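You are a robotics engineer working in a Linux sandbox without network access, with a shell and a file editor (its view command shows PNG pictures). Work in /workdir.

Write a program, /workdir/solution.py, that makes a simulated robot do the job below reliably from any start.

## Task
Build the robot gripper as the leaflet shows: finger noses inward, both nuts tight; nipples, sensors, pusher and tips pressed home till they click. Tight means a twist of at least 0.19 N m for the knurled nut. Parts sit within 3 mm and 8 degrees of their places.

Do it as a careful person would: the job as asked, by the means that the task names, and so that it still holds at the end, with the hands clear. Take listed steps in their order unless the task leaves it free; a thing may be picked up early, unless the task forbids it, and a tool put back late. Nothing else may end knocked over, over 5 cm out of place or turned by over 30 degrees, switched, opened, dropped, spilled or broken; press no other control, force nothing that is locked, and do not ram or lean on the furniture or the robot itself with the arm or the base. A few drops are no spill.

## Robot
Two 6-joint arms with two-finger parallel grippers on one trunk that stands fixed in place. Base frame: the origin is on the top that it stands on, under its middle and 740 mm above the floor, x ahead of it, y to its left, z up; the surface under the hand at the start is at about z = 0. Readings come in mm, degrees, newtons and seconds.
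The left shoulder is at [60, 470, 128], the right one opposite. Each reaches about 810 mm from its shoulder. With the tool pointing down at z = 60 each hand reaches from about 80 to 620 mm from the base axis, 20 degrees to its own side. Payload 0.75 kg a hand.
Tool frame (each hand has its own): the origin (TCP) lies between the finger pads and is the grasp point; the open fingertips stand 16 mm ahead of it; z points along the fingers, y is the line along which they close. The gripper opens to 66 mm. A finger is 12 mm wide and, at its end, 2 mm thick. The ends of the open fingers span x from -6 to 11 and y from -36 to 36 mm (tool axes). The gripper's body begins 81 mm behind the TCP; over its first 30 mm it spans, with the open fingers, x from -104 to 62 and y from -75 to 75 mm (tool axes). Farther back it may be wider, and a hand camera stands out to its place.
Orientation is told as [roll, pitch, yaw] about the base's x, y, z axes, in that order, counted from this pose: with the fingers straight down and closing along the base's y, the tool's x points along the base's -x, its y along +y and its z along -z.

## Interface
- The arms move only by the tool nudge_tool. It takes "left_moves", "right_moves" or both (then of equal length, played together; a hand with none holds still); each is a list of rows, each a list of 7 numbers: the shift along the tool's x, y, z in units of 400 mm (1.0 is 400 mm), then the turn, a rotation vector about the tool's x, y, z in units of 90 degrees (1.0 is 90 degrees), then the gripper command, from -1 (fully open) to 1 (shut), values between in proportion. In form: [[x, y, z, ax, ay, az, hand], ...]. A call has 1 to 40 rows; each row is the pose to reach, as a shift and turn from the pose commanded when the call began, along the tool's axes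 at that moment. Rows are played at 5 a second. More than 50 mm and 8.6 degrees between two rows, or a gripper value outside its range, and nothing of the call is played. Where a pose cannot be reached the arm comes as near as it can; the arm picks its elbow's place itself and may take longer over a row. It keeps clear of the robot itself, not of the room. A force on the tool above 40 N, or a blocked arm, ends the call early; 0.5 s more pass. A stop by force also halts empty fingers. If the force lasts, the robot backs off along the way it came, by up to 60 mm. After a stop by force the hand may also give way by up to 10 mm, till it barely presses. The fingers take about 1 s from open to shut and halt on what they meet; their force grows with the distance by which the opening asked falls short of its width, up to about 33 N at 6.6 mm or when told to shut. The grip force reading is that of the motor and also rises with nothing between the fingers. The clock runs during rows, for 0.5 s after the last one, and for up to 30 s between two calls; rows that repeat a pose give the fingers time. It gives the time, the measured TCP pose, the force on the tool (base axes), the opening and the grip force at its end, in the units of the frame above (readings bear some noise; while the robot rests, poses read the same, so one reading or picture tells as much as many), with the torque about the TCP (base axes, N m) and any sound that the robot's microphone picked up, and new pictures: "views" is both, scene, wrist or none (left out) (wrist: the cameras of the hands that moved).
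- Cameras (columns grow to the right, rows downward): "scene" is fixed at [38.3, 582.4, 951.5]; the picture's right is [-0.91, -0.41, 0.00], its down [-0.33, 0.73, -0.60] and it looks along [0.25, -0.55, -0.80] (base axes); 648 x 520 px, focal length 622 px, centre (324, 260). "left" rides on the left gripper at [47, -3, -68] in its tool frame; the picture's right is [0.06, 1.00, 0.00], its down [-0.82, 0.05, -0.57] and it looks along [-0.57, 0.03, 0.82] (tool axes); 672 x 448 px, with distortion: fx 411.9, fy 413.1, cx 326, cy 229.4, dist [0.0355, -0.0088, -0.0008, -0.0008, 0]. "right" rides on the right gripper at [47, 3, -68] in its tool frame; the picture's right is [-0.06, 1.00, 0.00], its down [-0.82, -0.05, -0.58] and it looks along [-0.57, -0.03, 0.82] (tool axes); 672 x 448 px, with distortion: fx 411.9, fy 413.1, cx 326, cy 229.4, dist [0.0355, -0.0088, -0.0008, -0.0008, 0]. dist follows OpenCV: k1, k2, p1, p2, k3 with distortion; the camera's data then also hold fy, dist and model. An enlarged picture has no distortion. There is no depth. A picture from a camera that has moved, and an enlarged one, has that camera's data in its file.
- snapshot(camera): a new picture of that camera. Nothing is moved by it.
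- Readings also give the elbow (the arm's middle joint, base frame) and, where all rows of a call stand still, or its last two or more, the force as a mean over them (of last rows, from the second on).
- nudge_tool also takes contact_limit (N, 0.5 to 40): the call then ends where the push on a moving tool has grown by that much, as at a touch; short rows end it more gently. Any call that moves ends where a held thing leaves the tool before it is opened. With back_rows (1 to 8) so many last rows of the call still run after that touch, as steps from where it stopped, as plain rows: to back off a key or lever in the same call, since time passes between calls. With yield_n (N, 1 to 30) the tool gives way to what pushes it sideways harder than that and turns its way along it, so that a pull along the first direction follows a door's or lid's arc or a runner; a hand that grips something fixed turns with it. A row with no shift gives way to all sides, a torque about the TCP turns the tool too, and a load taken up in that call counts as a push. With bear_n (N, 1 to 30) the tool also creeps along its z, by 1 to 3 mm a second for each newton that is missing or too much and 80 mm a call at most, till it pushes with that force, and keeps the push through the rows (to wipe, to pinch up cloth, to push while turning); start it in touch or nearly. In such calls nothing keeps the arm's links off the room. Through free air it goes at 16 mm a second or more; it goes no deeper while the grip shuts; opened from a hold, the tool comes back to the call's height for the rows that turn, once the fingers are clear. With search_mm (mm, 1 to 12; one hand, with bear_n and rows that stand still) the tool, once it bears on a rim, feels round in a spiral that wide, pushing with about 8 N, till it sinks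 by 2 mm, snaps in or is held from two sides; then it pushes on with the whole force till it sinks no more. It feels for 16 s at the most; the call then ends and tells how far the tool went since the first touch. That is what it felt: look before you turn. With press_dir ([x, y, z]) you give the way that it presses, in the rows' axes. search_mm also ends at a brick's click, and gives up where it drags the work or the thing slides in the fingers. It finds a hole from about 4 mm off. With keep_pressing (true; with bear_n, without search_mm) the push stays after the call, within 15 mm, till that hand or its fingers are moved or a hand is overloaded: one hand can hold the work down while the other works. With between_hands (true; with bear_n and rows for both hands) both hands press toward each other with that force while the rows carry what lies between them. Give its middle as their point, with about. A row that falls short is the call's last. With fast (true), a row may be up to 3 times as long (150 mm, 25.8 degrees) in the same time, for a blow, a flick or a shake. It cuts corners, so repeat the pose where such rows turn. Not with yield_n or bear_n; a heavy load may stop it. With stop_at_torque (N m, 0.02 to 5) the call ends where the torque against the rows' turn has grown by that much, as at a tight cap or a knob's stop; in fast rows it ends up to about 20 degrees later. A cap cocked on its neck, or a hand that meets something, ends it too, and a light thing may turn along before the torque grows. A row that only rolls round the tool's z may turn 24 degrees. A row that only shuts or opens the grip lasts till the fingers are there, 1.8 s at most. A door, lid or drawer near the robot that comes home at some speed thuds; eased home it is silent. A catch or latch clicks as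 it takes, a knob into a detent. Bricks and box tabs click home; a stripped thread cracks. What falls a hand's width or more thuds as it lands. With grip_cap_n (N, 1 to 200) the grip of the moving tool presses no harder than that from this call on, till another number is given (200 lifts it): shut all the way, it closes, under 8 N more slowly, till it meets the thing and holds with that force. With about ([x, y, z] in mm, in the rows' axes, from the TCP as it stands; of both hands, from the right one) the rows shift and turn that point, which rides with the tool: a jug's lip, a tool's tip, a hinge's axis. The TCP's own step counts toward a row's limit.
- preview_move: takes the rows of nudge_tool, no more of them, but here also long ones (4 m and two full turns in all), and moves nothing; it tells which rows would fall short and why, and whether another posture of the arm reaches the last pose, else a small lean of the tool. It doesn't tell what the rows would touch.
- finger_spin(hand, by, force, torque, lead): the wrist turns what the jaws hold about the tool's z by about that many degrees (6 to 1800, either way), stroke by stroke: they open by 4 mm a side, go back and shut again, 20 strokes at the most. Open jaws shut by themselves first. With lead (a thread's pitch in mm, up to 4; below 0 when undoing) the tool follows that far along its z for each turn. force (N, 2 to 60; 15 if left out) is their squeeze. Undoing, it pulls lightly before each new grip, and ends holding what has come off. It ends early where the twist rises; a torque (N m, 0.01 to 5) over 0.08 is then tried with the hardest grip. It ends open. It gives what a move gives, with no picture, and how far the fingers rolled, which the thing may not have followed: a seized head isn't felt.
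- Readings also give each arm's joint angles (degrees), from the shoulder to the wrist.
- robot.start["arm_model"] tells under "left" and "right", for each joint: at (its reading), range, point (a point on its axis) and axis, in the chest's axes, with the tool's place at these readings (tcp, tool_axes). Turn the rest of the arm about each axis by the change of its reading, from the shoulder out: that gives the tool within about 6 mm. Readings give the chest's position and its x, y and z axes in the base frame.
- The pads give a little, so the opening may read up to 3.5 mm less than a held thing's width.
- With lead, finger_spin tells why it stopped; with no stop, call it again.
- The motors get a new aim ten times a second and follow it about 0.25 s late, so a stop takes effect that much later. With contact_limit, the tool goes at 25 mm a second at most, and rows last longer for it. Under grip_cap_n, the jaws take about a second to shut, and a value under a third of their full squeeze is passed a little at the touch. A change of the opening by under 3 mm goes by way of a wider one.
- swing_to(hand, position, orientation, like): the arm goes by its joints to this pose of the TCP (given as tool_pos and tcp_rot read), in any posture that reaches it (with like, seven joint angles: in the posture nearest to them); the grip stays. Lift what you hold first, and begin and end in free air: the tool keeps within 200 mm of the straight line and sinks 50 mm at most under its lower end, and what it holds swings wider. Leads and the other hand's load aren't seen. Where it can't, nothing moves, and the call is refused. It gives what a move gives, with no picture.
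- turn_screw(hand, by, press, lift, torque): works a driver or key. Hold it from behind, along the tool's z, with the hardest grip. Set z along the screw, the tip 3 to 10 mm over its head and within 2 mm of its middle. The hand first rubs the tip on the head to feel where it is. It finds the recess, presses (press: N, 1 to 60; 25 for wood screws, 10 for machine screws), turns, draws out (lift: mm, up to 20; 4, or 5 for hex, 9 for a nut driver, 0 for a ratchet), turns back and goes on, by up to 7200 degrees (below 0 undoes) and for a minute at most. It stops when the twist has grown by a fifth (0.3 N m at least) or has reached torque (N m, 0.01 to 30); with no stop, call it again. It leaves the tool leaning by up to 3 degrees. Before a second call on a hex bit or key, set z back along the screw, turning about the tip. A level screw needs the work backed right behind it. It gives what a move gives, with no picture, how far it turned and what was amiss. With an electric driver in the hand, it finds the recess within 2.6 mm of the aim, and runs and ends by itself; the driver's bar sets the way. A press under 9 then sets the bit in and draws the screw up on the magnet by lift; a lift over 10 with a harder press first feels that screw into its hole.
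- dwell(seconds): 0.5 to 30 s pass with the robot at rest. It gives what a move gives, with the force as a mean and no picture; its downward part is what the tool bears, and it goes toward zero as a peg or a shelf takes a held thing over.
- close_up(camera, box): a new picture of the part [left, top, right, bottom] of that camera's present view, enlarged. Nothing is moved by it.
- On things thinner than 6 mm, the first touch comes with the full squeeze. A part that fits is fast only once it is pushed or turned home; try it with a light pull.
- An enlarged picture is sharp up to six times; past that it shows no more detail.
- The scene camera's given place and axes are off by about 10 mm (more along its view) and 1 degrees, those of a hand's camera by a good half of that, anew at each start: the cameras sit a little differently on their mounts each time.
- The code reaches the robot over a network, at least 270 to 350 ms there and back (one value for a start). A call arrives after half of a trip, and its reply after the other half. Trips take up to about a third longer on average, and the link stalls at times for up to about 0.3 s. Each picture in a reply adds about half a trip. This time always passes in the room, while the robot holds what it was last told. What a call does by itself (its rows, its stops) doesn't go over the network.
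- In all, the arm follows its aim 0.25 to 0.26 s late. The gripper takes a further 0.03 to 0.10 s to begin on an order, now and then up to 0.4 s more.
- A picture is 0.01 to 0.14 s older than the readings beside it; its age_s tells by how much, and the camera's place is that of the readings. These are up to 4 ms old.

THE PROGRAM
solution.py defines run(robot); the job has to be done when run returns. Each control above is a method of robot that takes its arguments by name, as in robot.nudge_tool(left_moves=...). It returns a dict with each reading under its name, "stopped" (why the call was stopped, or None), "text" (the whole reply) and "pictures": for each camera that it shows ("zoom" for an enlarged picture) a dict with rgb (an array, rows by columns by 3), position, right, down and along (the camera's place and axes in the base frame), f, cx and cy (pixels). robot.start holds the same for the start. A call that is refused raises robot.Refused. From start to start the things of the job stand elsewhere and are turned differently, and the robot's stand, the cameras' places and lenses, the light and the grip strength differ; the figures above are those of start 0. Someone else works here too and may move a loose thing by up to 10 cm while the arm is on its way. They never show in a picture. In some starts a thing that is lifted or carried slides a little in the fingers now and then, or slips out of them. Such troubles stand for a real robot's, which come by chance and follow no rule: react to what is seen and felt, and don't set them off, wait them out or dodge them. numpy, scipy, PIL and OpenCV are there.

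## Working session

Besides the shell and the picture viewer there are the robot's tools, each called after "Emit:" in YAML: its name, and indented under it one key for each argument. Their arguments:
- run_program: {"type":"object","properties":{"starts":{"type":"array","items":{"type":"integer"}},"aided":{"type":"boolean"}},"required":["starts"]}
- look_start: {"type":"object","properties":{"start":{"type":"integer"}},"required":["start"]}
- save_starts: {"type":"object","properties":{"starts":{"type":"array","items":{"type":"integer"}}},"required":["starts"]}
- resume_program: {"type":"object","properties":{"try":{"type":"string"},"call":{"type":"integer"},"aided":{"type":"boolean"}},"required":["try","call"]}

Start 0 reads:
clock: 0.0
left_tool_pos: [395.6, 469.0, 237.8]
left_tcp_rot: [0.1, 1.1, 0.0]
left_wrist_force: [-0.5, -0.4, 0.8]
left_ft_torque: [-0.03, -0.03, 0.0]
left_opening: 66.0
left_finger_force: 0.0
left_joint angles: [0.3, -3.8, 0.0, 92.6, -0.1, 92.3, 0.3]
left_elbow: [99.0, 470.1, 431.0]
right_tool_pos: [381.9, -441.0, 244.9]
right_tcp_rot: [-0.2, 1.1, 0.1]
right_wrist_force: [0.0, -0.1, -0.3]
right_ft_torque: [0.03, 0.02, 0.01]
right_opening: 66.0
right_finger_force: 0.0
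right_joint angles: [5.2, -6.1, 0.0, 93.8, -0.1, 93.4, 5.1]
right_elbow: [87.1, -468.0, 433.1]
chest position: [0.0, -0.0, 128.0]
chest axes: [[1.0, 0.0, 0.0], [0.0, 1.0, 0.0], [0.0, 0.0, 1.0]]
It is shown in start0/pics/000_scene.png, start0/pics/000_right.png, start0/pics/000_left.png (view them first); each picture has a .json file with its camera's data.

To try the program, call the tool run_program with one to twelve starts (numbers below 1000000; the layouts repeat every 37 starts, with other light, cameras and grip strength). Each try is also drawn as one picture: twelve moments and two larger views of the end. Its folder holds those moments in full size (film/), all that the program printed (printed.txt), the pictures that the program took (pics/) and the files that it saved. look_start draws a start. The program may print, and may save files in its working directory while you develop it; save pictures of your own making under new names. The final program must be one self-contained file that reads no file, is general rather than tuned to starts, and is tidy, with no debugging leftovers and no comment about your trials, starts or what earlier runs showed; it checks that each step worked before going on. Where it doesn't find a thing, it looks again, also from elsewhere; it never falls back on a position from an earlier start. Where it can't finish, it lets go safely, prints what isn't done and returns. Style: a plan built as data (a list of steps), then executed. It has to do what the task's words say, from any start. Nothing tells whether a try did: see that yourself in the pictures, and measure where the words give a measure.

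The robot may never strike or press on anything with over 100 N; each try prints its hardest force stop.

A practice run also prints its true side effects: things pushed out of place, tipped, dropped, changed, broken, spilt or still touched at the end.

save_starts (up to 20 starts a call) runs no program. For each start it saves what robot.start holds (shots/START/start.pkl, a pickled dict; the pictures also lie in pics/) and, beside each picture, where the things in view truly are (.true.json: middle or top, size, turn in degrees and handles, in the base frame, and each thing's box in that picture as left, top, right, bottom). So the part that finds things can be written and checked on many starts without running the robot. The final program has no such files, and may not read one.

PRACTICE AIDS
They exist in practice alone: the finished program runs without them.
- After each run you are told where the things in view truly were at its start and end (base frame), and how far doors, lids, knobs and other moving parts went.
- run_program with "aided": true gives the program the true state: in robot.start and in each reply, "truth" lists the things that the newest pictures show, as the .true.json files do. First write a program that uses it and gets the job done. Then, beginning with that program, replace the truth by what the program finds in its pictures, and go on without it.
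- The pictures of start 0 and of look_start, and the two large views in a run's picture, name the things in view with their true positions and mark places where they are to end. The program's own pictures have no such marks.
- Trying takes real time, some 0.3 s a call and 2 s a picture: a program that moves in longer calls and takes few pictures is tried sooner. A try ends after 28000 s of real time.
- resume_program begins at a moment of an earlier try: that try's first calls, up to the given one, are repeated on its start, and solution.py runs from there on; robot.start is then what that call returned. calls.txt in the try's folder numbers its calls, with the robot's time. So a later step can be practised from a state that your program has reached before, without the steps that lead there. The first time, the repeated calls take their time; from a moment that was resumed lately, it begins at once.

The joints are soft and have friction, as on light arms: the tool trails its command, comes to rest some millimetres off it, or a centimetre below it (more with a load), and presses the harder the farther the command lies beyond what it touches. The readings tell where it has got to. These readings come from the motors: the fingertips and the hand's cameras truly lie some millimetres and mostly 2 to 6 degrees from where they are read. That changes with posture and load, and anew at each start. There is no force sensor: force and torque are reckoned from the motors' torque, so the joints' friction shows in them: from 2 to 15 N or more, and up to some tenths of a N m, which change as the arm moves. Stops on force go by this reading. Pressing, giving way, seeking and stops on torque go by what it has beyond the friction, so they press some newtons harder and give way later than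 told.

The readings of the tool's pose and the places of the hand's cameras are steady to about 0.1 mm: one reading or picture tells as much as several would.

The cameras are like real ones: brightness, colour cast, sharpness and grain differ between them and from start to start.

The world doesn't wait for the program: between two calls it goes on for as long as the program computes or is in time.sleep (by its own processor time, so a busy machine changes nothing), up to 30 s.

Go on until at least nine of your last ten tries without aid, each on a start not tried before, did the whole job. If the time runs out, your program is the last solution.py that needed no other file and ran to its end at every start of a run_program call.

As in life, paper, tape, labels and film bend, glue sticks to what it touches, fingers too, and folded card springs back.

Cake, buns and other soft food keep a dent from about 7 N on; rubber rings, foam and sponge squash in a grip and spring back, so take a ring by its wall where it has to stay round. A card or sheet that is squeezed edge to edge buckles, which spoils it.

```bash
cd /workdir; ls -laR . | head -50; cat start0/pics/*.json; nproc; free -g; python3 -V
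```

```text
.:
total 16
drwxr-xr-x  4 agent agent 4096 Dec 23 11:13 .
drwxr-xr-x 22 root  root  4096 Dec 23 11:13 ..
drwxr-xr-x  2 agent agent 4096 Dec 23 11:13 pics
drwxr-xr-x  3 agent agent 4096 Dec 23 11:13 start0

./pics:
total 8
drwxr-xr-x 2 agent agent 4096 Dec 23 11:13 .
drwxr-xr-x 4 agent agent 4096 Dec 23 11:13 ..

./start0:
total 12
drwxr-xr-x 3 agent agent 4096 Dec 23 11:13 .
drwxr-xr-x 4 agent agent 4096 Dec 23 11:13 ..
drwxr-xr-x 2 agent agent 4096 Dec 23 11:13 pics

./start0/pics:
total 1336
drwxr-xr-x 2 agent agent   4096 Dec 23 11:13 .
drwxr-xr-x 3 agent agent   4096 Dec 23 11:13 ..
-rw-r--r-- 1 agent agent    274 Jan  1  1970 000_left.json
-rw-r--r-- 1 agent agent 416845 Jan  1  1970 000_left.png
-rw-r--r-- 1 agent agent    278 Jan  1  1970 000_right.json
-rw-r--r-- 1 agent agent 376687 Jan  1  1970 000_right.png
-rw-r--r-- 1 agent agent    193 Jan  1  1970 000_scene.json
-rw-r--r-- 1 agent agent 550603 Jan  1  1970 000_scene.png
{"position": [349.0, 465.5, 307.9], "right": [-0.0581, 0.9983, 0.0029], "down": [0.8273, 0.0466, 0.5598], "along": [0.5587, 0.035, -0.8286], "f": 411.9, "cx": 326.0, "cy": 229.4, "fy": 413.1, "dist": [0.0355, -0.0088, -0.0008, -0.0008, 0], "model": "radial", "age_s": 0.021}{"position": [335.9, -438.4, 314.1], "right": [0.0605, 0.9982, -0.0049], "down": [0.8268, -0.0474, 0.5605], "along": [0.5592, -0.0379, -0.8281], "f": 411.9, "cx": 326.0, "cy": 229.4, "fy": 413.1, "dist": [0.0355, -0.0088, -0.0008, -0.0008, 0], "model": "radial", "age_s": 0.054}{"position": [38.3, 582.4, 951.5], "right": [-0.913, -0.4079, 0.0], "down": [-0.326, 0.7297, -0.6011], "along": [0.2452, -0.5488, -0.7992], "f": 621.7, "cx": 324.0, "cy": 260.0, "age_s": 0.033}2
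               total        used        free      shared  buff/cache   available
Mem:               3           0           3           0           0           3
Swap:              0           0           0
Python 3.13.15
```

View /workdir/start0/pics/000_scene.png

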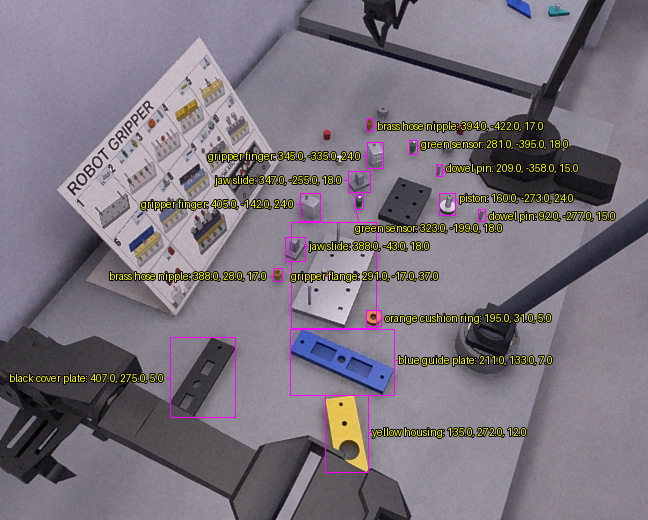

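View /workdir/start0/pics/000_right.png

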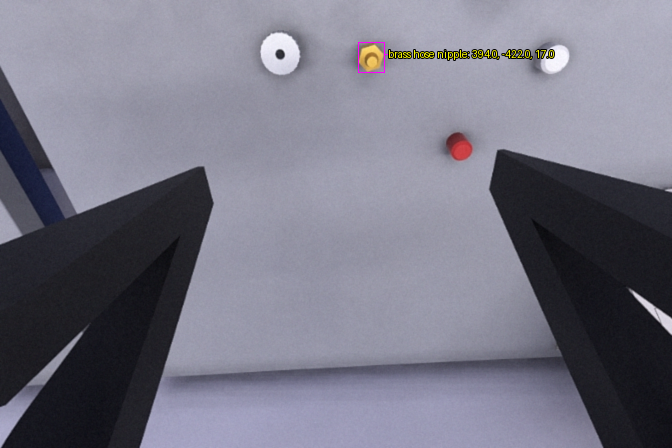

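View /workdir/start0/pics/000_left.png

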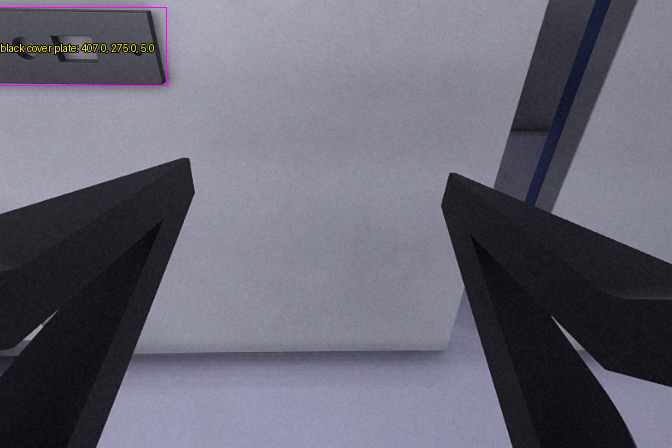

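Emit:
save_starts:
  starts: [0,1,2,3,4,5,6,7,8,9,10,11,12,13,14,15,16,17,18,19]

```text
shots/0: start.pkl, pics/000_scene.true.json, pics/000_right.true.json, pics/000_left.true.json
shots/1: start.pkl, pics/000_scene.true.json, pics/000_right.true.json, pics/000_left.true.json
shots/2: start.pkl, pics/000_scene.true.json, pics/000_right.true.json, pics/000_left.true.json
shots/3: start.pkl, pics/000_scene.true.json, pics/000_right.true.json, pics/000_left.true.json
shots/4: start.pkl, pics/000_scene.true.json, pics/000_right.true.json, pics/000_left.true.json
shots/5: start.pkl, pics/000_scene.true.json, pics/000_right.true.json, pics/000_left.true.json
shots/6: start.pkl, pics/000_scene.true.json, pics/000_right.true.json, pics/000_left.true.json
shots/7: start.pkl, pics/000_scene.true.json, pics/000_right.true.json, pics/000_left.true.json
shots/8: start.pkl, pics/000_scene.true.json, pics/000_right.true.json, pics/000_left.true.json
shots/9: start.pkl, pics/000_scene.true.json, pics/000_right.true.json, pics/000_left.true.json
shots/10: start.pkl, pics/000_scene.true.json, pics/000_right.true.json, pics/000_left.true.json
shots/11: start.pkl, pics/000_scene.true.json, pics/000_right.true.json, pics/000_left.true.json
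shots/12: start.pkl, pics/000_scene.true.json, pics/000_right.true.json, pics/000_left.true.json
shots/13: start.pkl, pics/000_scene.true.json, pics/000_right.true.json, pics/000_left.true.json
shots/14: start.pkl, pics/000_scene.true.json, pics/000_right.true.json, pics/000_left.true.json
shots/15: start.pkl, pics/000_scene.true.json, pics/000_right.true.json, pics/000_left.true.json
shots/16: start.pkl, pics/000_scene.true.json, pics/000_right.true.json, pics/000_left.true.json
shots/17: start.pkl, pics/000_scene.true.json, pics/000_right.true.json, pics/000_left.true.json
shots/18: start.pkl, pics/000_scene.true.json, pics/000_right.true.json, pics/000_left.true.json
shots/19: start.pkl, pics/000_scene.true.json, pics/000_right.true.json, pics/000_left.true.json
```

```bash
cd /workdir; ls -R shots/0; cat shots/0/pics/*scene*.true.json; python3 -c "
import pickle
d=pickle.load(open('shots/0/start.pkl','rb'))
for k,v in d.items():
    if k!='pictures': print(k,':',v)
for k,v in d['pictures'].items():
    print(k,{a:(b if a!='rgb' else b.shape) for a,b in v.items()})
"; pip list 2>/dev/null
```

```text
shots/0:
pics
start.pkl

shots/0/pics:
000_left.json
000_left.png
000_left.true.json
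000_right.json
000_right.png
000_right.true.json
000_scene.json
000_scene.png
000_scene.true.json
{"time_s": 0.0, "things": [{"name": "gripper flange", "centre": [291.0, -17.0, 37.0], "size": [184.0, 100.0, 74.0], "yaw": -85.0, "tilt": 0, "foot_top_z": [0.0, 74.0], "box": [291, 222, 376, 328]}, {"name": "dowel pin", "centre": [92.0, -277.0, 15.0], "size": [8.0, 8.0, 30.0], "yaw": 12.0, "tilt": 0, "foot_top_z": [0.0, 30.0], "box": [478, 209, 485, 221]}, {"name": "dowel pin", "centre": [209.0, -358.0, 15.0], "size": [8.0, 8.0, 30.0], "yaw": -7.0, "tilt": 0, "foot_top_z": [0.0, 30.0], "box": [436, 164, 442, 176]}, {"name": "orange cushion ring", "centre": [195.0, 31.0, 5.0], "size": [26.0, 26.0, 10.0], "yaw": -171.0, "tilt": 0, "foot_top_z": [0.0, 10.0], "box": [366, 310, 381, 326]}, {"name": "yellow housing", "centre": [135.0, 272.0, 12.0], "size": [172.0, 46.0, 24.0], "yaw": -56.0, "tilt": 0, "foot_top_z": [0.0, 24.0], "box": [325, 395, 368, 472]}, {"name": "piston", "centre": [160.0, -273.0, 24.0], "size": [31.0, 31.0, 48.0], "yaw": -125.0, "tilt": 0, "foot_top_z": [0.0, 48.0], "box": [439, 193, 455, 215]}, {"name": "blue guide plate", "centre": [211.0, 133.0, 7.0], "size": [172.0, 46.0, 14.0], "yaw": 179.0, "tilt": 0, "foot_top_z": [0.0, 14.0], "box": [290, 329, 394, 395]}, {"name": "jaw slide", "centre": [388.0, -43.0, 18.0], "size": [38.0, 24.0, 36.0], "yaw": 88.0, "tilt": 0, "foot_top_z": [0.0, 36.0], "box": [285, 237, 305, 261]}, {"name": "jaw slide", "centre": [347.0, -255.0, 18.0], "size": [38.0, 24.0, 36.0], "yaw": 56.0, "tilt": 0, "foot_top_z": [0.0, 36.0], "box": [348, 171, 370, 192]}, {"name": "black cover plate", "centre": [407.0, 275.0, 5.0], "size": [172.0, 46.0, 9.0], "yaw": 91.0, "tilt": 0, "foot_top_z": [0.0, 9.0], "box": [170, 337, 235, 417]}, {"name":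 "gripper finger", "centre": [405.0, -142.0, 24.0], "size": [33.0, 24.0, 48.0], "yaw": -8.0, "tilt": 0, "foot_top_z": [0.0, 48.0], "box": [300, 193, 320, 221]}, {"name": "gripper finger", "centre": [345.0, -335.0, 24.0], "size": [33.0, 24.0, 48.0], "yaw": -47.0, "tilt": 0, "foot_top_z": [0.0, 48.0], "box": [367, 142, 383, 168]}, {"name": "brass hose nipple", "centre": [394.0, -422.0, 17.0], "size": [17.0, 17.0, 33.0], "yaw": -169.0, "tilt": 0, "foot_top_z": [0.0, 33.0], "box": [366, 118, 373, 131]}, {"name": "brass hose nipple", "centre": [388.0, 28.0, 17.0], "size": [17.0, 17.0, 33.0], "yaw": 100.0, "tilt": 0, "foot_top_z": [0.0, 33.0], "box": [273, 268, 282, 281]}, {"name": "green sensor", "centre": [323.0, -199.0, 18.0], "size": [14.0, 14.0, 36.0], "yaw": -150.0, "tilt": 0, "foot_top_z": [0.0, 36.0], "box": [355, 195, 363, 209]}, {"name": "green sensor", "centre": [281.0, -395.0, 18.0], "size": [14.0, 14.0, 36.0], "yaw": -42.0, "tilt": 0, "foot_top_z": [0.0, 36.0], "box": [409, 140, 417, 154]}]}stopped : None
text : clock: 0.0
left_tool_pos: [395.6, 469.0, 237.8]
left_tcp_rot: [0.1, 1.1, 0.0]
left_wrist_force: [-0.5, -0.4, 0.8]
left_ft_torque: [-0.03, -0.03, 0.0]
left_opening: 66.0
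left_finger_force: 0.0
left_joint angles: [0.3, -3.8, 0.0, 92.6, -0.1, 92.3, 0.3]
left_elbow: [99.0, 470.1, 431.0]
right_tool_pos: [381.9, -441.0, 244.9]
right_tcp_rot: [-0.2, 1.1, 0.1]
right_wrist_force: [0.0, -0.1, -0.3]
right_ft_torque: [0.03, 0.02, 0.01]
right_opening: 66.0
right_finger_force: 0.0
right_joint angles: [5.2, -6.1, 0.0, 93.8, -0.1, 93.4, 5.1]
right_elbow: [87.1, -468.0, 433.1]
chest position: [0.0, -0.0, 128.0]
chest axes: [[1.0, 0.0, 0.0], [0.0, 1.0, 0.0], [0.0, 0.0, 1.0]]
clock : 0.0
left_tool_pos : [395.6, 469.0, 237.8]
left_tcp_rot : [0.1, 1.1, 0.0]
left_wrist_force : [-0.5, -0.4, 0.8]
left_ft_torque : [-0.03, -0.03, 0.0]
left_opening : 66.0
left_finger_force : 0.0
left_joint angles : [0.3, -3.8, 0.0, 92.6, -0.1, 92.3, 0.3]
left_elbow : [99.0, 470.1, 431.0]
right_tool_pos : [381.9, -441.0, 244.9]
right_tcp_rot : [-0.2, 1.1, 0.1]
right_wrist_force : [0.0, -0.1, -0.3]
right_ft_torque : [0.03, 0.02, 0.01]
right_opening : 66.0
right_finger_force : 0.0
right_joint angles : [5.2, -6.1, 0.0, 93.8, -0.1, 93.4, 5.1]
right_elbow : [87.1, -468.0, 433.1]
chest position : [0.0, -0.0, 128.0]
chest axes : [[1.0, 0.0, 0.0], [0.0, 1.0, 0.0], [0.0, 0.0, 1.0]]
arm_model : {'left': {'at': [0.27, -3.83, 0.0, 92.64, -0.1, 92.34, 0.26], 'range': [[-175.0, 175.0], [-104.0, 70.0], [0.0, 0.0], [2.0, 178.0], [-175.0, 175.0], [-105.0, 126.0], [-175.0, 175.0]], 'point': [[60.0, 470.0, -48.0], [60.0, 470.0, 0.0], [60.0, 470.0, 0.0], [99.4, 469.8, 303.3], [299.3, 468.9, 307.5], [399.3, 468.4, 309.6], [397.2, 468.6, 204.9]], 'axis': [[0.0, 0.0, -1.0], [0.0048, 1.0, 0.0], [0.0, 0.0, 0.0], [0.0048, 1.0, 0.0], [-0.9998, 0.0048, -0.0208], [0.0047, 1.0, 0.0018], [0.0201, -0.0019, 0.9998]], 'slides': [False, False, False, False, False, False, False], 'tcp': [395.4, 468.8, 109.9], 'tool_axes':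 [[-0.9998, -0.0006, 0.0193], [-0.0006, 1.0, 0.0019], [-0.0193, 0.0019, -0.9998]]}, 'right': {'at': [5.22, -6.11, 0.0, 93.83, -0.11, 93.43, 5.08], 'range': [[-175.0, 175.0], [-104.0, 70.0], [0.0, 0.0], [2.0, 178.0], [-175.0, 175.0], [-105.0, 126.0], [-175.0, 175.0]], 'point': [[60.0, -470.0, -48.0], [60.0, -470.0, 0.0], [60.0, -470.0, 0.0], [87.2, -467.5, 304.7], [286.2, -449.3, 312.6], [385.7, -440.2, 316.6], [383.6, -440.6, 211.9]], 'axis': [[0.0, 0.0, 1.0], [-0.0911, 0.9958, 0.0], [0.0, 0.0, 0.0], [-0.0911, 0.9958, 0.0], [0.9951, 0.091, 0.0397], [-0.091, 0.9959, -0.0019], [-0.0199, -0.0037, -0.9998]], 'slides': [False, False, False, False, False, False, False], 'tcp': [381.8, -441.0, 116.9], 'tool_axes': [[-0.9998, -0.0015, 0.0191], [-0.0016, 1.0, -0.0036], [-0.0191, -0.0037, -0.9998]]}}
scene {'position': array([ 38.3, 582.4, 951.5]), 'right': array([-0.913 , -0.4079,  0.    ]), 'down': array([-0.326 ,  0.7297, -0.6011]), 'along': array([ 0.2452, -0.5488, -0.7992]), 'f': 621.7, 'cx': 324.0, 'cy': 260.0, 'age_s': 0.033, 'rgb': (520, 648, 3)}
right {'position': array([ 335.9, -438.4,  314.1]), 'right': array([ 0.0605,  0.9982, -0.0049]), 'down': array([ 0.8268, -0.0474,  0.5605]), 'along': array([ 0.5592, -0.0379, -0.8281]), 'f': 411.9, 'cx': 326.0, 'cy': 229.4, 'fy': 413.1, 'dist': array([ 0.0355, -0.0088, -0.0008, -0.0008,  0.    ]), 'model': 'radial', 'age_s': 0.054, 'rgb': (448, 672, 3)}
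left {'position': array([349. , 465.5, 307.9]), 'right': array([-0.0581,  0.9983,  0.0029]), 'down': array([0.8273, 0.0466, 0.5598]), 'along': array([ 0.5587,  0.035 , -0.8286]), 'f': 411.9, 'cx': 326.0, 'cy': 229.4, 'fy': 413.1, 'dist': array([ 0.0355, -0.0088, -0.0008, -0.0008,  0.    ]), 'model': 'radial', 'age_s': 0.021, 'rgb': (448, 672, 3)}
```

View /tmp/m0.png

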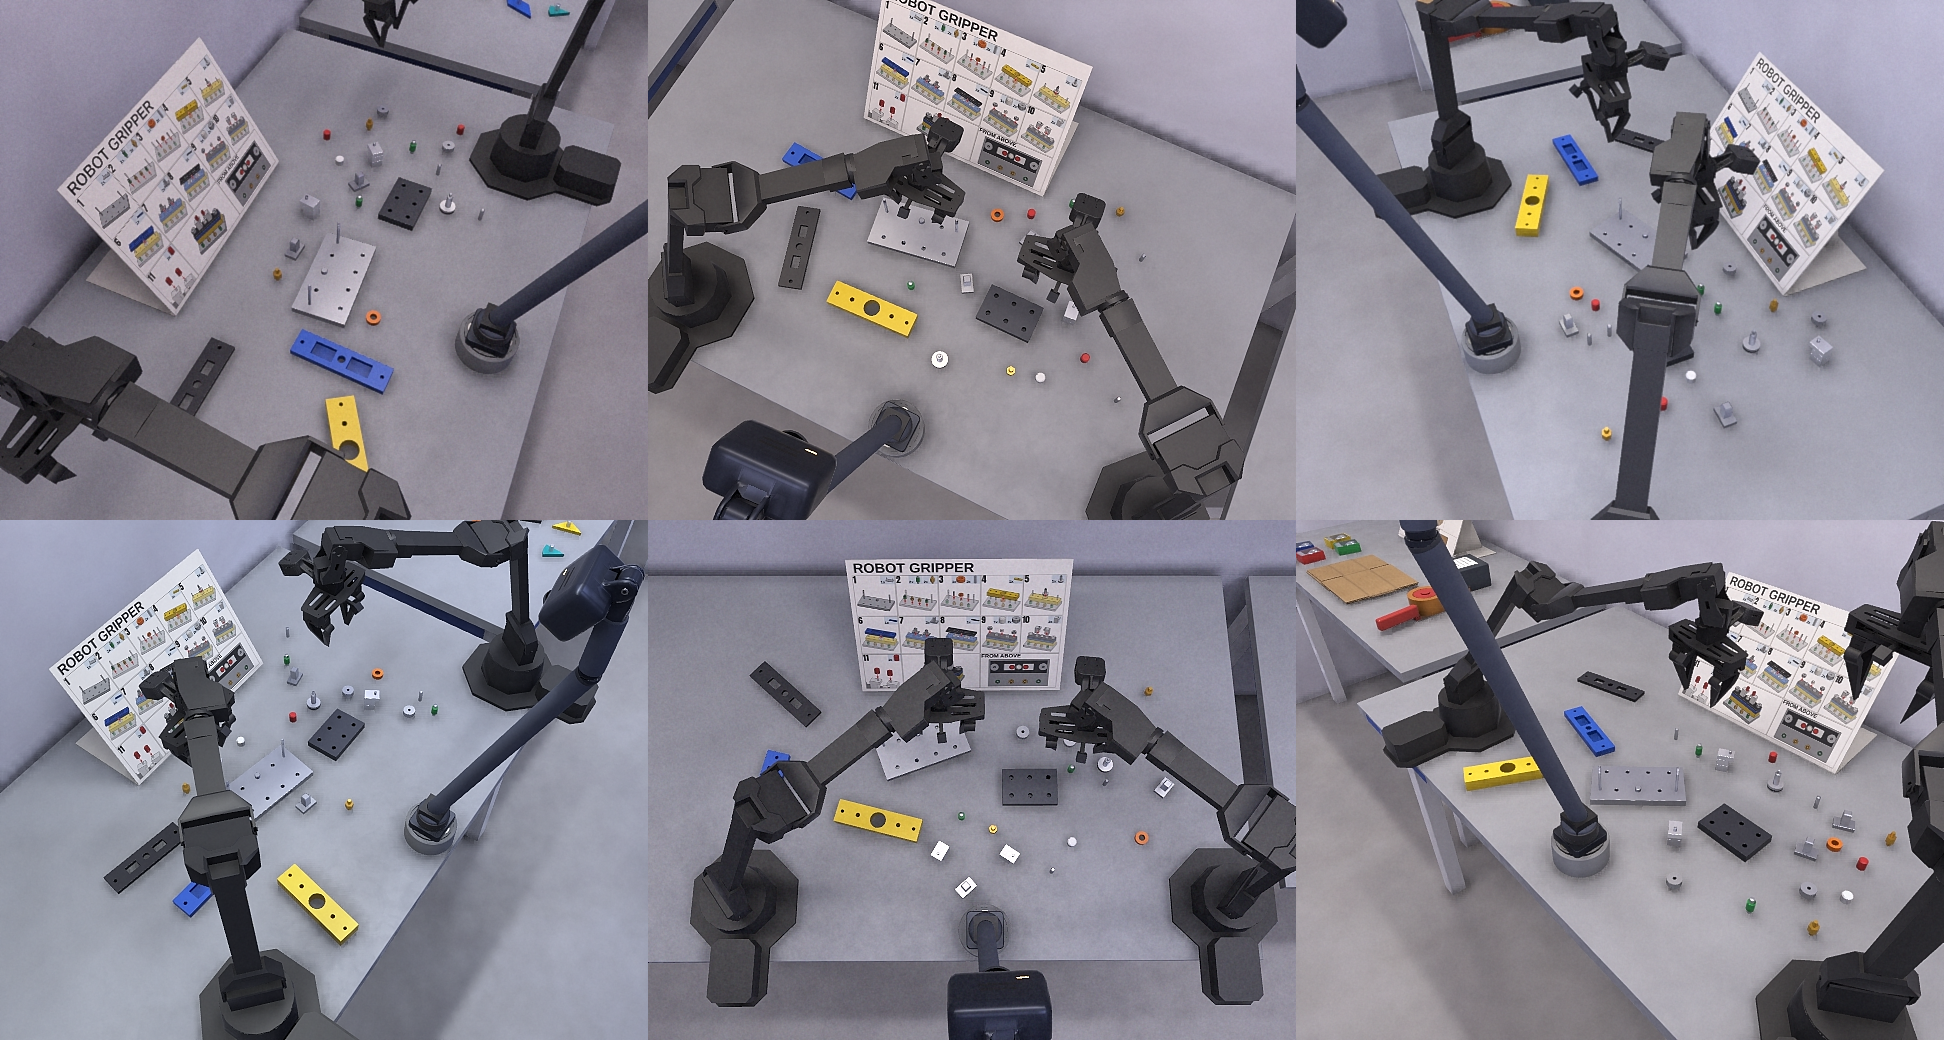

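```bash
cd /workdir; cat > solution.py <<'E'
import numpy as np, time
from PIL import Image
def run(robot):
    def sv(n,r,k='zoom'):
        p=r['pictures'][k]
        Image.fromarray(p['rgb']).save(n+'.png')
        print(n,p['rgb'].shape,{a:b for a,b in p.items() if a!='rgb'})
    t=time.time()
    r=robot.swing_to(hand='left',position=[350,470,250],orientation=[0,0,0]); print(r['text'])
    r=robot.swing_to(hand='right',position=[350,-470,250],orientation=[0,0,0]); print(r['text'])
    r=robot.snapshot(camera='scene'); sv('s',r,'scene'); print(r['text']); print(r.get('truth'))
    r=robot.close_up(camera='scene',box=[195,35,430,175]); sv('leaf',r); print(r['text'])
    for i in range(3):
        for j in range(2):
            x=195+i*75;y=48+j*55
            r=robot.close_up(camera='scene',box=[x,y,x+90,y+72]); sv(f'leaf{j}{i}',r)
    print(time.time()-t, r.keys())
E
```

```text
(no output)
```

Emit:
run_program:
  starts: [4]
  aided: true

```text
start 4: the program ran to its end; ended at 10 s after 10 calls; force stops 0; side effects: none; picture: runs/002_start4/film.png
truly, at the start (base frame, mm): gripper flange middle [384.0, 128.0, 37.0], turned -70.0 degrees; dowel pin middle [297.0, -250.0, 15.0], turned 180.0 degrees; orange cushion ring middle [184.0, -318.0, 5.0], turned -7.0 degrees; yellow housing middle [219.0, 212.0, 12.0], turned -104.0 degrees; piston middle [338.0, -252.0, 24.0], turned 27.0 degrees; blue guide plate middle [281.0, 443.0, 7.0], turned -13.0 degrees; jaw slide middle [289.0, -371.0, 18.0], turned -41.0 degrees; jaw slide middle [85.0, 36.0, 18.0], turned 131.0 degrees; black cover plate middle [498.0, 420.0, 5.0], turned -132.0 degrees; gripper finger middle [147.0, -50.0, 24.0], turned -124.0 degrees; gripper finger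 middle [153.0, 86.0, 24.0], turned 150.0 degrees; brass hose nipple middle [497.0, -352.0, 17.0], turned -176.0 degrees; brass hose nipple middle [200.0, -19.0, 17.0], turned 166.0 degrees; green sensor middle [227.0, 45.0, 18.0], turned 54.0 degrees; green sensor middle [326.0, -180.0, 18.0], turned 106.0 degrees; knurled nut middle [389.0, -180.0, 9.0], turned 19.0 degrees
truly, at the end (base frame, mm): gripper flange middle [384.0, 128.0, 37.0], turned -70.0 degrees; orange cushion ring middle [184.0, -318.0, 5.0], turned -7.0 degrees; yellow housing middle [219.0, 212.0, 12.0], turned -104.0 degrees; piston middle [338.0, -252.0, 24.0], turned 27.0 degrees; blue guide plate middle [281.0, 443.0, 7.0], turned -13.0 degrees; jaw slide middle [289.0, -371.0, 18.0], turned -41.0 degrees; jaw slide middle [85.0, 36.0, 18.0], turned 131.0 degrees; black cover plate middle [498.0, 420.0, 5.0], turned -132.0 degrees; gripper finger middle [147.0, -50.0, 24.0], turned -124.0 degrees; gripper finger middle [153.0, 86.0, 24.0], turned 150.0 degrees; brass hose nipple middle [497.0, -352.0, 17.0], turned -176.0 degrees; brass hose nipple middle [200.0, -19.0, 17.0], turned 166.0 degrees; green sensor middle [227.0, 45.0, 18.0], turned 54.0 degrees; green sensor middle [326.0, -180.0, 18.0], turned 106.0 degrees; knurled nut middle [389.0, -180.0, 9.0], turned 19.0 degrees; knurled nut middle [407.0, -83.0, 9.0], turned -165.0 degrees
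se nipple', 'centre': [200.0, -19.0, 17.0], 'size': [17.0, 17.0, 33.0], 'yaw': 166.0, 'tilt': 0, 'foot_top_z': [0.0, 33.0]}, {'name': 'green sensor', 'centre': [227.0, 45.0, 18.0], 'size': [14.0, 14.0, 36.0], 'yaw': 54.0, 'tilt': 0, 'foot_top_z': [0.0, 36.0]}, {'name': 'green sensor', 'centre': [326.0, -180.0, 18.0], 'size': [14.0, 14.0, 36.0], 'yaw': 106.0, 'tilt': 0, 'foot_top_z': [0.0, 36.0]}, {'name': 'knurled nut', 'centre': [389.0, -180.0, 9.0], 'size': [26.0, 26.0, 18.0], 'yaw': 19.0, 'tilt': 0, 'foot_top_z': [0.0, 18.0]}]
leaf (520, 648, 3) {'position': array([ -88.1,   26.9, 1424.6]), 'right': array([-0.0062, -1.    ,  0.    ]), 'down': array([-0.9657,  0.006 , -0.2597]), 'along': array([ 0.2597, -0.0016, -0.9657]), 'f': 1969.8, 'cx': 355.7, 'cy': 687.4, 'age_s': 0.071}
2.76 times; it has an f, cx and cy of its own
leaf00 (520, 648, 3) {'position': array([ -88.1,   26.9, 1424.6]), 'right': array([-0.0062, -1.    ,  0.    ]), 'down': array([-0.9657,  0.006 , -0.2597]), 'along': array([ 0.2597, -0.0016, -0.9657]), 'f': 5143.3, 'cx': 928.8, 'cy': 1527.2, 'age_s': 0.125}
leaf10 (520, 648, 3) {'position': array([ -88.1,   26.9, 1424.6]), 'right': array([-0.0062, -1.    ,  0.    ]), 'down': array([-0.9657,  0.006 , -0.2597]), 'along': array([ 0.2597, -0.0016, -0.9657]), 'f': 5143.3, 'cx': 928.8, 'cy': 1131.2, 'age_s': 0.072}
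leaf01 (520, 648, 3) {'position': array([ -88.1,   26.9, 1424.6]), 'right': array([-0.0062, -1.    ,  0.    ]), 'down': array([-0.9657,  0.006 , -0.2597]), 'along': array([ 0.2597, -0.0016, -0.9657]), 'f': 5143.3, 'cx': 388.8, 'cy': 1527.2, 'age_s': 0.065}
leaf11 (520, 648, 3) {'position': array([ -88.1,   26.9, 1424.6]), 'right': array([-0.0062, -1.    ,  0.    ]), 'down': array([-0.9657,  0.006 , -0.2597]), 'along': array([ 0.2597, -0.0016, -0.9657]), 'f': 5143.3, 'cx': 388.8, 'cy': 1131.2, 'age_s': 0.116}
leaf02 (520, 648, 3) {'position': array([ -88.1,   26.9, 1424.6]), 'right': array([-0.0062, -1.    ,  0.    ]), 'down': array([-0.9657,  0.006 , -0.2597]), 'along': array([ 0.2597, -0.0016, -0.9657]), 'f': 5143.3, 'cx': -151.2, 'cy': 1527.2, 'age_s': 0.129}
leaf12 (520, 648, 3) {'position': array([ -88.1,   26.9, 1424.6]), 'right': array([-0.0062, -1.    ,  0.    ]), 'down': array([-0.9657,  0.006 , -0.2597]), 'along': array([ 0.2597, -0.0016, -0.9657]), 'f': 5143.3, 'cx': -151.2, 'cy': 1131.2, 'age_s': 0.096}
11.892719030380249 dict_keys(['stopped', 'text', '7.20 times; it has an f, cx and cy of its own', 'truth', 'pictures'])
```

```bash
cd /workdir; ls -R runs/002_start4 | head -60; cat runs/002_start4/calls.txt; head -c 3000 runs/002_start4/printed.txt; cat > /workdir/mont.py <<'E'
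import sys
from PIL import Image
def mont(files,out,cols=3,scale=1.0):
    ims=[Image.open(f).convert('RGB') if isinstance(f,str) else Image.fromarray(f) for f in files]
    w=max(i.width for i in ims);h=max(i.height for i in ims)
    rows=(len(ims)+cols-1)//cols
    W=Image.new('RGB',(w*min(cols,len(ims)),h*rows))
    for i,im in enumerate(ims): W.paste(im,(w*(i%cols),h*(i//cols)))
    if scale!=1: W=W.resize((int(W.width*scale),int(W.height*scale)),Image.LANCZOS)
    W.save(out)
if __name__=='__main__':
    mont(sys.argv[4:],sys.argv[1],int(sys.argv[2]),float(sys.argv[3]))
E
cd runs/002_start4; python3 ../../mont.py /tmp/a.png 3 1 $(find . -name 'leaf??.png' | sort)
```

```text
runs/002_start4:
calls.txt
film
film.png
leaf.png
leaf00.png
leaf01.png
leaf02.png
leaf10.png
leaf11.png
leaf12.png
pics
printed.txt
s.png
solution.py

runs/002_start4/film:
00_0s.png
01_0s.png
02_4s.png
03_4s.png
04_4s.png
05_4s.png
06_10s.png
07_10s.png
08_10s.png
09_10s.png
10_10s.png
11_10s.png

runs/002_start4/pics:
000_left.json
000_left.png
000_right.json
000_right.png
000_scene.json
000_scene.png
003_scene.json
003_scene.png
004_zoom.json
004_zoom.png
005_zoom.json
005_zoom.png
006_zoom.json
006_zoom.png
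007_zoom.json
007_zoom.png
008_zoom.json
008_zoom.png
009_zoom.json
009_zoom.png
010_zoom.json
010_zoom.png
1 2.0 s swing_to
2 4.2 s swing_to
3 4.5 s snapshot
4 5.2 s close_up
5 6.0 s close_up
6 6.8 s close_up
7 7.5 s close_up
8 8.2 s close_up
9 9.0 s close_up
10 9.8 s close_up
clock: 2.0
left_tool_pos: [352.3, 468.5, 245.3]
left_tcp_rot: [0.1, 1.1, 0.1]
left_wrist_force: [7.5, -1.0, 3.3]
left_ft_torque: [0.05, 0.05, 0.07]
left_opening: 66.0
left_finger_force: 0.1
left_joint angles: [0.4, -11.9, 0.0, 99.7, -0.1, 93.3, 0.4]
left_elbow: [57.0, 469.9, 434.0]
right_tool_pos: [312.9, -162.8, 222.4]
right_tcp_rot: [-1.0, 0.8, 0.4]
right_wrist_force: [1.0, 0.7, 0.6]
right_ft_torque: [-0.03, 0.07, 0.05]
right_opening: 66.0
right_finger_force: 0.0
right_joint angles: [50.6, 8.4, 0.0, 80.5, 0.0, 92.4, 50.1]
right_elbow: [125.0, -390.8, 415.9]
chest position: [0.1, -0.0, 128.2]
chest axes: [[1.0, 0.0001, 0.0], [-0.0001, 1.0, 0.0], [0.0, 0.0, 1.0]]
clock: 4.2
left_tool_pos: [351.1, 468.4, 244.2]
left_tcp_rot: [0.1, 1.2, 0.0]
left_wrist_force: [6.4, -1.3, 3.3]
left_ft_torque: [0.07, 0.07, 0.11]
left_opening: 66.0
left_finger_force: 0.0
left_joint angles: [0.4, -12.0, 0.0, 100.1, -0.1, 93.2, 0.3]
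left_elbow: [55.8, 470.0, 434.1]
right_tool_pos: [352.5, -468.8, 244.6]
right_tcp_rot: [-0.1, 1.0, 0.0]
right_wrist_force: [6.8, 0.6, 3.9]
right_ft_torque: [0.03, -0.08, -0.07]
right_opening: 66.0
right_finger_force: 0.2
right_joint angles: [0.3, -11.9, 0.0, 99.9, 0.0, 93.0, 0.2]
right_elbow: [56.1, -470.0, 434.1]
chest position: [0.1, -0.0, 128.2]
chest axes: [[1.0, 0.0, 0.0], [0.0, 1.0, 0.0], [0.0, 0.0, 1.0]]
s (520, 648, 3) {'position': array([ -88.1,   26.9, 1424.6]), 'right': array([-0.0062, -1.    ,  0.    ]), 'down': array([-0.9657,  0.006 , -0.2597]), 'along': array([ 0.2597, -0.0016, -0.9657]), 'f': 714.3, 'cx': 324.0, 'cy': 260.0, 'age_s': 0.125}
taken
[{'name': 'gripper flange', 'centre': [384.0, 128.0, 37.0], 'size': [184.0, 100.0, 74.0], 'yaw': -70.0, 'tilt': 0, 'foot_top_z': [0.0, 74.0]}, {'name': 'dowel pin', 'centre': [297.0, -250.0, 15.0], 'size': [8.0, 8.0, 30.0], 'yaw': 180.0, 'tilt': 0, 'foot_top_z': [0.0, 30.0]}, {'name': 'orange cushion ring', 'centre': [184.0, -318.0, 5.0], 'size': [26.0, 26.0, 10.0], 'yaw': -7.0, 'tilt': 0, 'foot_top_z': [0.0, 10.0]}, {'name': 'yellow housing', 'centre': [219.0, 212.0, 12.0], 'size': [172.0, 46.0, 24.0], 'yaw': -104.0, 'tilt': 0, 'foot_top_z': [0.0, 24.0]}, {'name': 'piston', 'centre': [338.0, -252.0, 24.0], 'size': [31.0, 31.0, 48.0], 'yaw': 27.0, 'tilt': 0, 'foot_top_z': [0.0, 48.0]}, {'name': 'blue guide plate', 'centre': [281.0, 443.0, 7.0], 'size': [172.0, 46.0, 14.0], 'yaw': -13.0, 'tilt': 0, 'foot_top_z': [0.0, 14.0]}, {'name': 'jaw slide', 'centre': [289.0, -371.0, 18.0], 'size': [38.0, 24.0, 36.0], 'yaw': -41.0, 'tilt': 0, 'foot_top_z': [0.0, 36.0]}, {'name': 'jaw slide', 'centre': [85.0, 36.0, 18.0], 'size': [38.0, 24.0, 36.0], 'yaw': 131.0, 'tilt': 0, 'foot_top_z': [0.0, 36.0]}, {'name': 'black cover plate',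 'centre': [498.0, 420.0, 5.0], 'size': [172.0, 46.0, 9.0], 'yaw': -132.0, 'tilt': 0, 'foot_top_z': [0.0, 9.0]}, {'name': 'gripper finger', 'centre': [147.0, -50.0, 24.0], 'size': [33.0, 24.0, 48.0], 'yaw': -124.0, 'tilt': 0, 'foot_top_z': [0.0, 48.0]}, {'name': 'gripper
```

View /tmp/a.png

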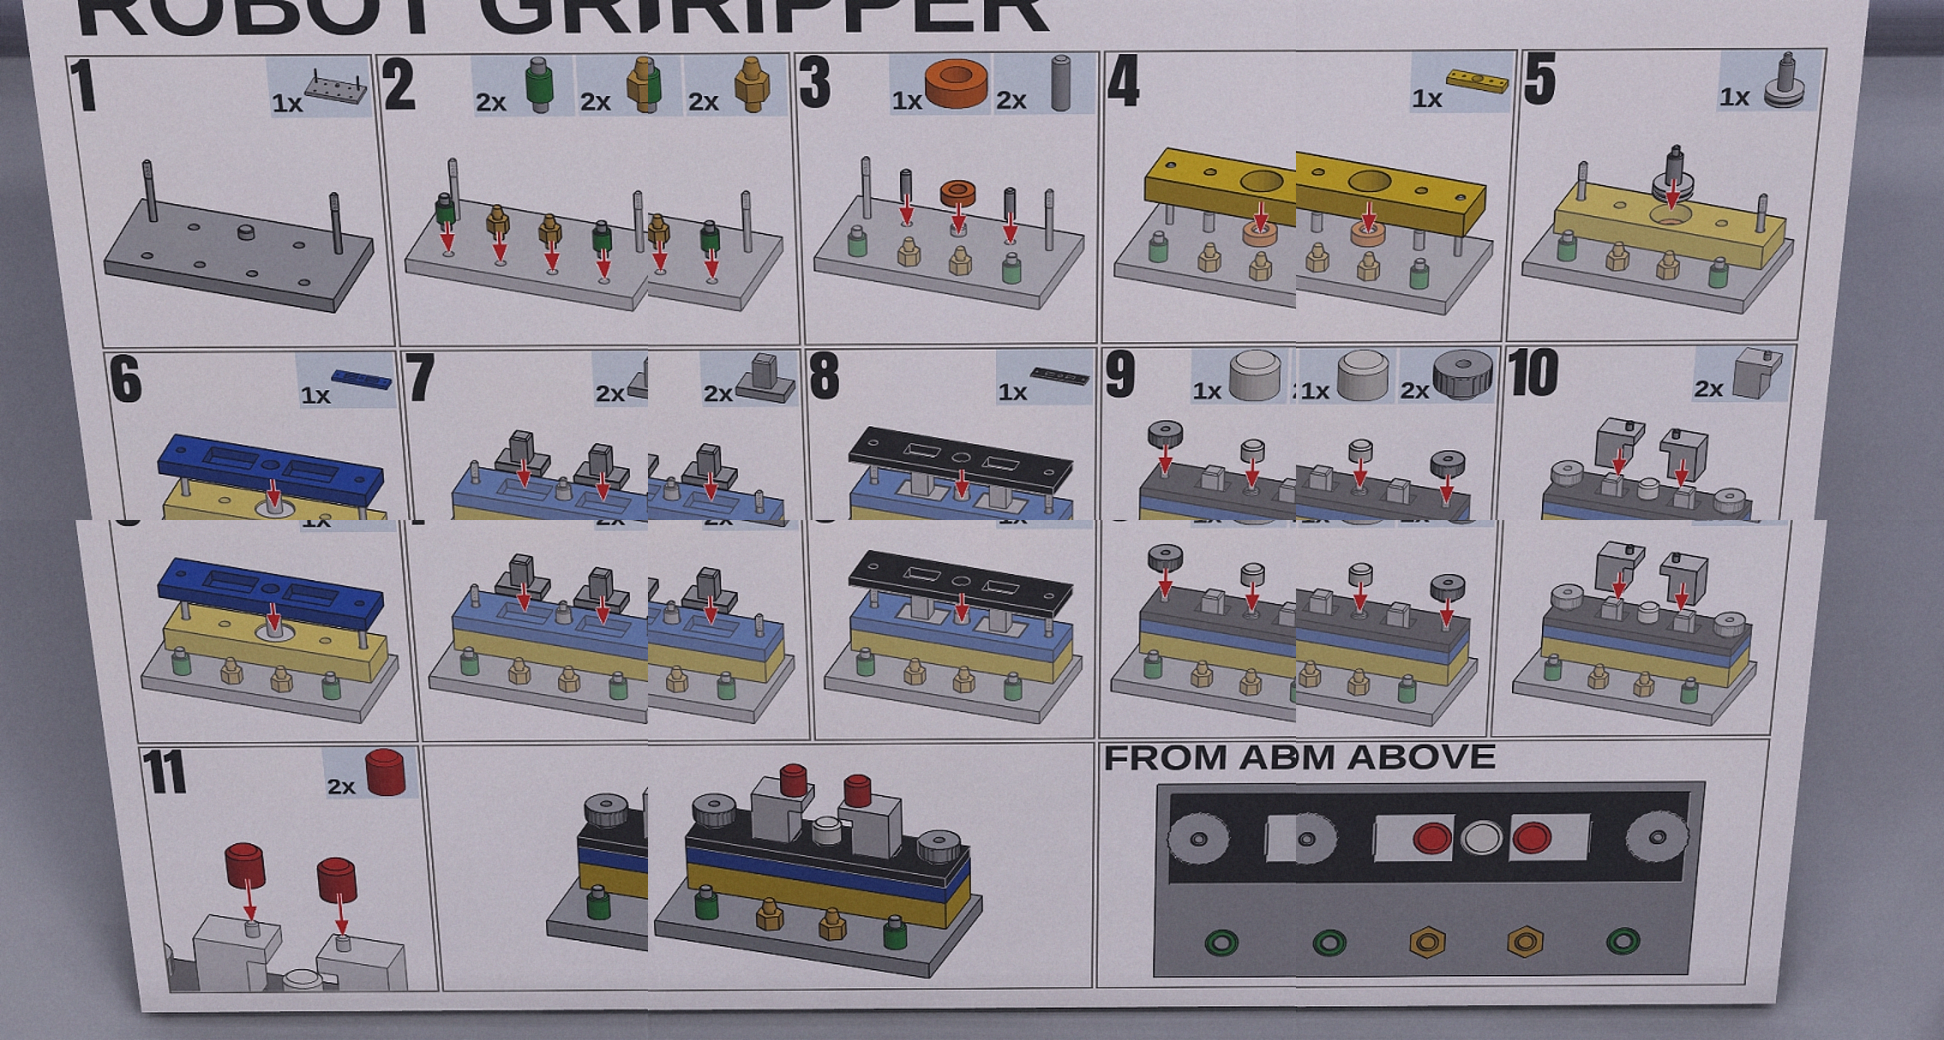

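```bash
cd /workdir; python3 mont.py /tmp/a.png 4 0.72 $(for i in 6 7 8 9 10 11 12 13 14 15 18 19; do echo shots/$i/pics/000_scene.png; done); python3 mont.py /tmp/b.png 3 0.9 $(for i in 1 2 3 4 5 6 ; do echo shots/$i/pics/000_right.png; done) shots/{1,2,4}/pics/000_left.png; python3 -c "
import pickle
for s in range(20):
    d=pickle.load(open(f'shots/{s}/start.pkl','rb'))
    print(s,d['left_tool_pos'],d['right_tool_pos'],d['arm_model']['left']['point'][1],d['arm_model']['right']['point'][1],d['chest position'],[(d['pictures'][h]['f'],d['pictures'][h]['cx'],d['pictures'][h]['cy'],d['pictures'][h]['dist'][0].item()) for h in ('left','right')])
"
```

```text
0 [395.6, 469.0, 237.8] [381.9, -441.0, 244.9] [60.0, 470.0, 0.0] [60.0, -470.0, 0.0] [0.0, -0.0, 128.0] [(411.9, 326.0, 229.4, 0.0355), (411.9, 326.0, 229.4, 0.0355)]
1 [334.3, 111.6, 220.2] [314.3, -160.1, 222.1] [60.0, 470.0, 0.0] [60.0, -470.0, 0.0] [-0.0, -0.1, 128.0] [(411.9, 326.0, 229.4, 0.0355), (411.9, 326.0, 229.4, 0.0355)]
2 [298.5, 191.0, 290.0] [348.1, -47.3, 220.4] [60.0, 470.0, 0.0] [60.0, -470.0, 0.0] [0.2, 0.3, 127.9] [(411.9, 326.0, 229.4, 0.0355), (411.9, 326.0, 229.4, 0.0355)]
3 [365.9, 201.5, 221.4] [323.7, -140.1, 272.5] [60.0, 470.0, 0.0] [60.0, -470.0, 0.0] [0.0, 0.1, 127.9] [(411.9, 326.0, 229.4, 0.0355), (411.9, 326.0, 229.4, 0.0355)]
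4 [344.0, 78.3, 221.0] [312.6, -162.8, 222.5] [60.0, 470.0, 0.0] [60.0, -470.0, 0.0] [0.1, -0.0, 128.2] [(411.9, 326.0, 229.4, 0.0355), (411.9, 326.0, 229.4, 0.0355)]
5 [287.3, 13.7, 221.1] [290.1, -301.9, 346.0] [60.0, 470.0, 0.0] [60.0, -470.0, 0.0] [-0.0, -0.1, 128.0] [(411.9, 326.0, 229.4, 0.0355), (411.9, 326.0, 229.4, 0.0355)]
6 [286.6, 18.4, 220.7] [350.5, -226.4, 222.9] [60.0, 470.0, 0.0] [60.0, -470.0, 0.0] [0.1, -0.0, 127.9] [(411.9, 326.0, 229.4, 0.0355), (411.9, 326.0, 229.4, 0.0355)]
7 [394.6, 472.2, 202.1] [273.1, -318.0, 350.7] [60.0, 470.0, 0.0] [60.0, -470.0, 0.0] [-0.0, 0.0, 128.0] [(411.9, 326.0, 229.4, 0.0355), (411.9, 326.0, 229.4, 0.0355)]
8 [324.3, 141.0, 269.1] [335.2, -104.3, 221.5] [60.0, 470.0, 0.0] [60.0, -470.0, 0.0] [0.1, 0.0, 128.0] [(411.9, 326.0, 229.4, 0.0355), (411.9, 326.0, 229.4, 0.0355)]
9 [338.8, 96.4, 221.2] [292.4, -197.9, 285.4] [60.0, 470.0, 0.0] [60.0, -470.0, 0.0] [-0.2, 0.1, 128.0] [(411.9, 326.0, 229.4, 0.0355), (411.9, 326.0, 229.4, 0.0355)]
10 [394.1, 471.6, 202.0] [281.1, -388.9, 317.8] [60.0, 470.0, 0.0] [60.0, -470.0, 0.0] [0.1, 0.0, 128.0] [(411.9, 326.0, 229.4, 0.0355), (411.9, 326.0, 229.4, 0.0355)]
11 [341.5, 86.0, 220.3] [291.0, -200.1, 267.7] [60.0, 470.0, 0.0] [60.0, -470.0, 0.0] [-0.0, 0.0, 128.0] [(411.9, 326.0, 229.4, 0.0355), (411.9, 326.0, 229.4, 0.0355)]
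12 [349.3, 48.1, 220.8] [334.5, -330.2, 277.7] [60.0, 470.0, 0.0] [60.0, -470.0, 0.0] [0.0, -0.1, 128.2] [(411.9, 326.0, 229.4, 0.0355), (411.9, 326.0, 229.4, 0.0355)]
13 [323.3, 142.2, 221.6] [323.3, -139.7, 221.1] [60.0, 470.0, 0.0] [60.0, -470.0, 0.0] [-0.1, 0.1, 128.0] [(411.9, 326.0, 229.4, 0.0355), (411.9, 326.0, 229.4, 0.0355)]
14 [298.3, 189.8, 301.7] [328.9, -125.5, 245.0] [60.0, 470.0, 0.0] [60.0, -470.0, 0.0] [-0.0, -0.1, 128.1] [(411.9, 326.0, 229.4, 0.0355), (411.9, 326.0, 229.4, 0.0355)]
15 [337.7, 104.2, 263.5] [318.2, -150.8, 222.6] [60.0, 470.0, 0.0] [60.0, -470.0, 0.0] [-0.1, 0.0, 128.0] [(411.9, 326.0, 229.4, 0.0355), (411.9, 326.0, 229.4, 0.0355)]
16 [346.3, 65.7, 241.3] [312.3, -278.5, 304.5] [60.0, 470.0, 0.0] [60.0, -470.0, 0.0] [0.1, 0.0, 128.0] [(411.9, 326.0, 229.4, 0.0355), (411.9, 326.0, 229.4, 0.0355)]
17 [347.4, 60.8, 220.7] [419.2, -316.2, 223.2] [60.0, 470.0, 0.0] [60.0, -470.0, 0.0] [-0.0, 0.1, 128.0] [(411.9, 326.0, 229.4, 0.0355), (411.9, 326.0, 229.4, 0.0355)]
18 [350.2, 37.6, 220.9] [352.6, -223.5, 245.5] [60.0, 470.0, 0.0] [60.0, -470.0, 0.0] [-0.0, -0.1, 128.0] [(411.9, 326.0, 229.4, 0.0355), (411.9, 326.0, 229.4, 0.0355)]
19 [321.4, 146.8, 254.9] [359.9, -210.7, 221.2] [60.0, 470.0, 0.0] [60.0, -470.0, 0.0] [-0.1, 0.0, 128.0] [(411.9, 326.0, 229.4, 0.0355), (411.9, 326.0, 229.4, 0.0355)]
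```

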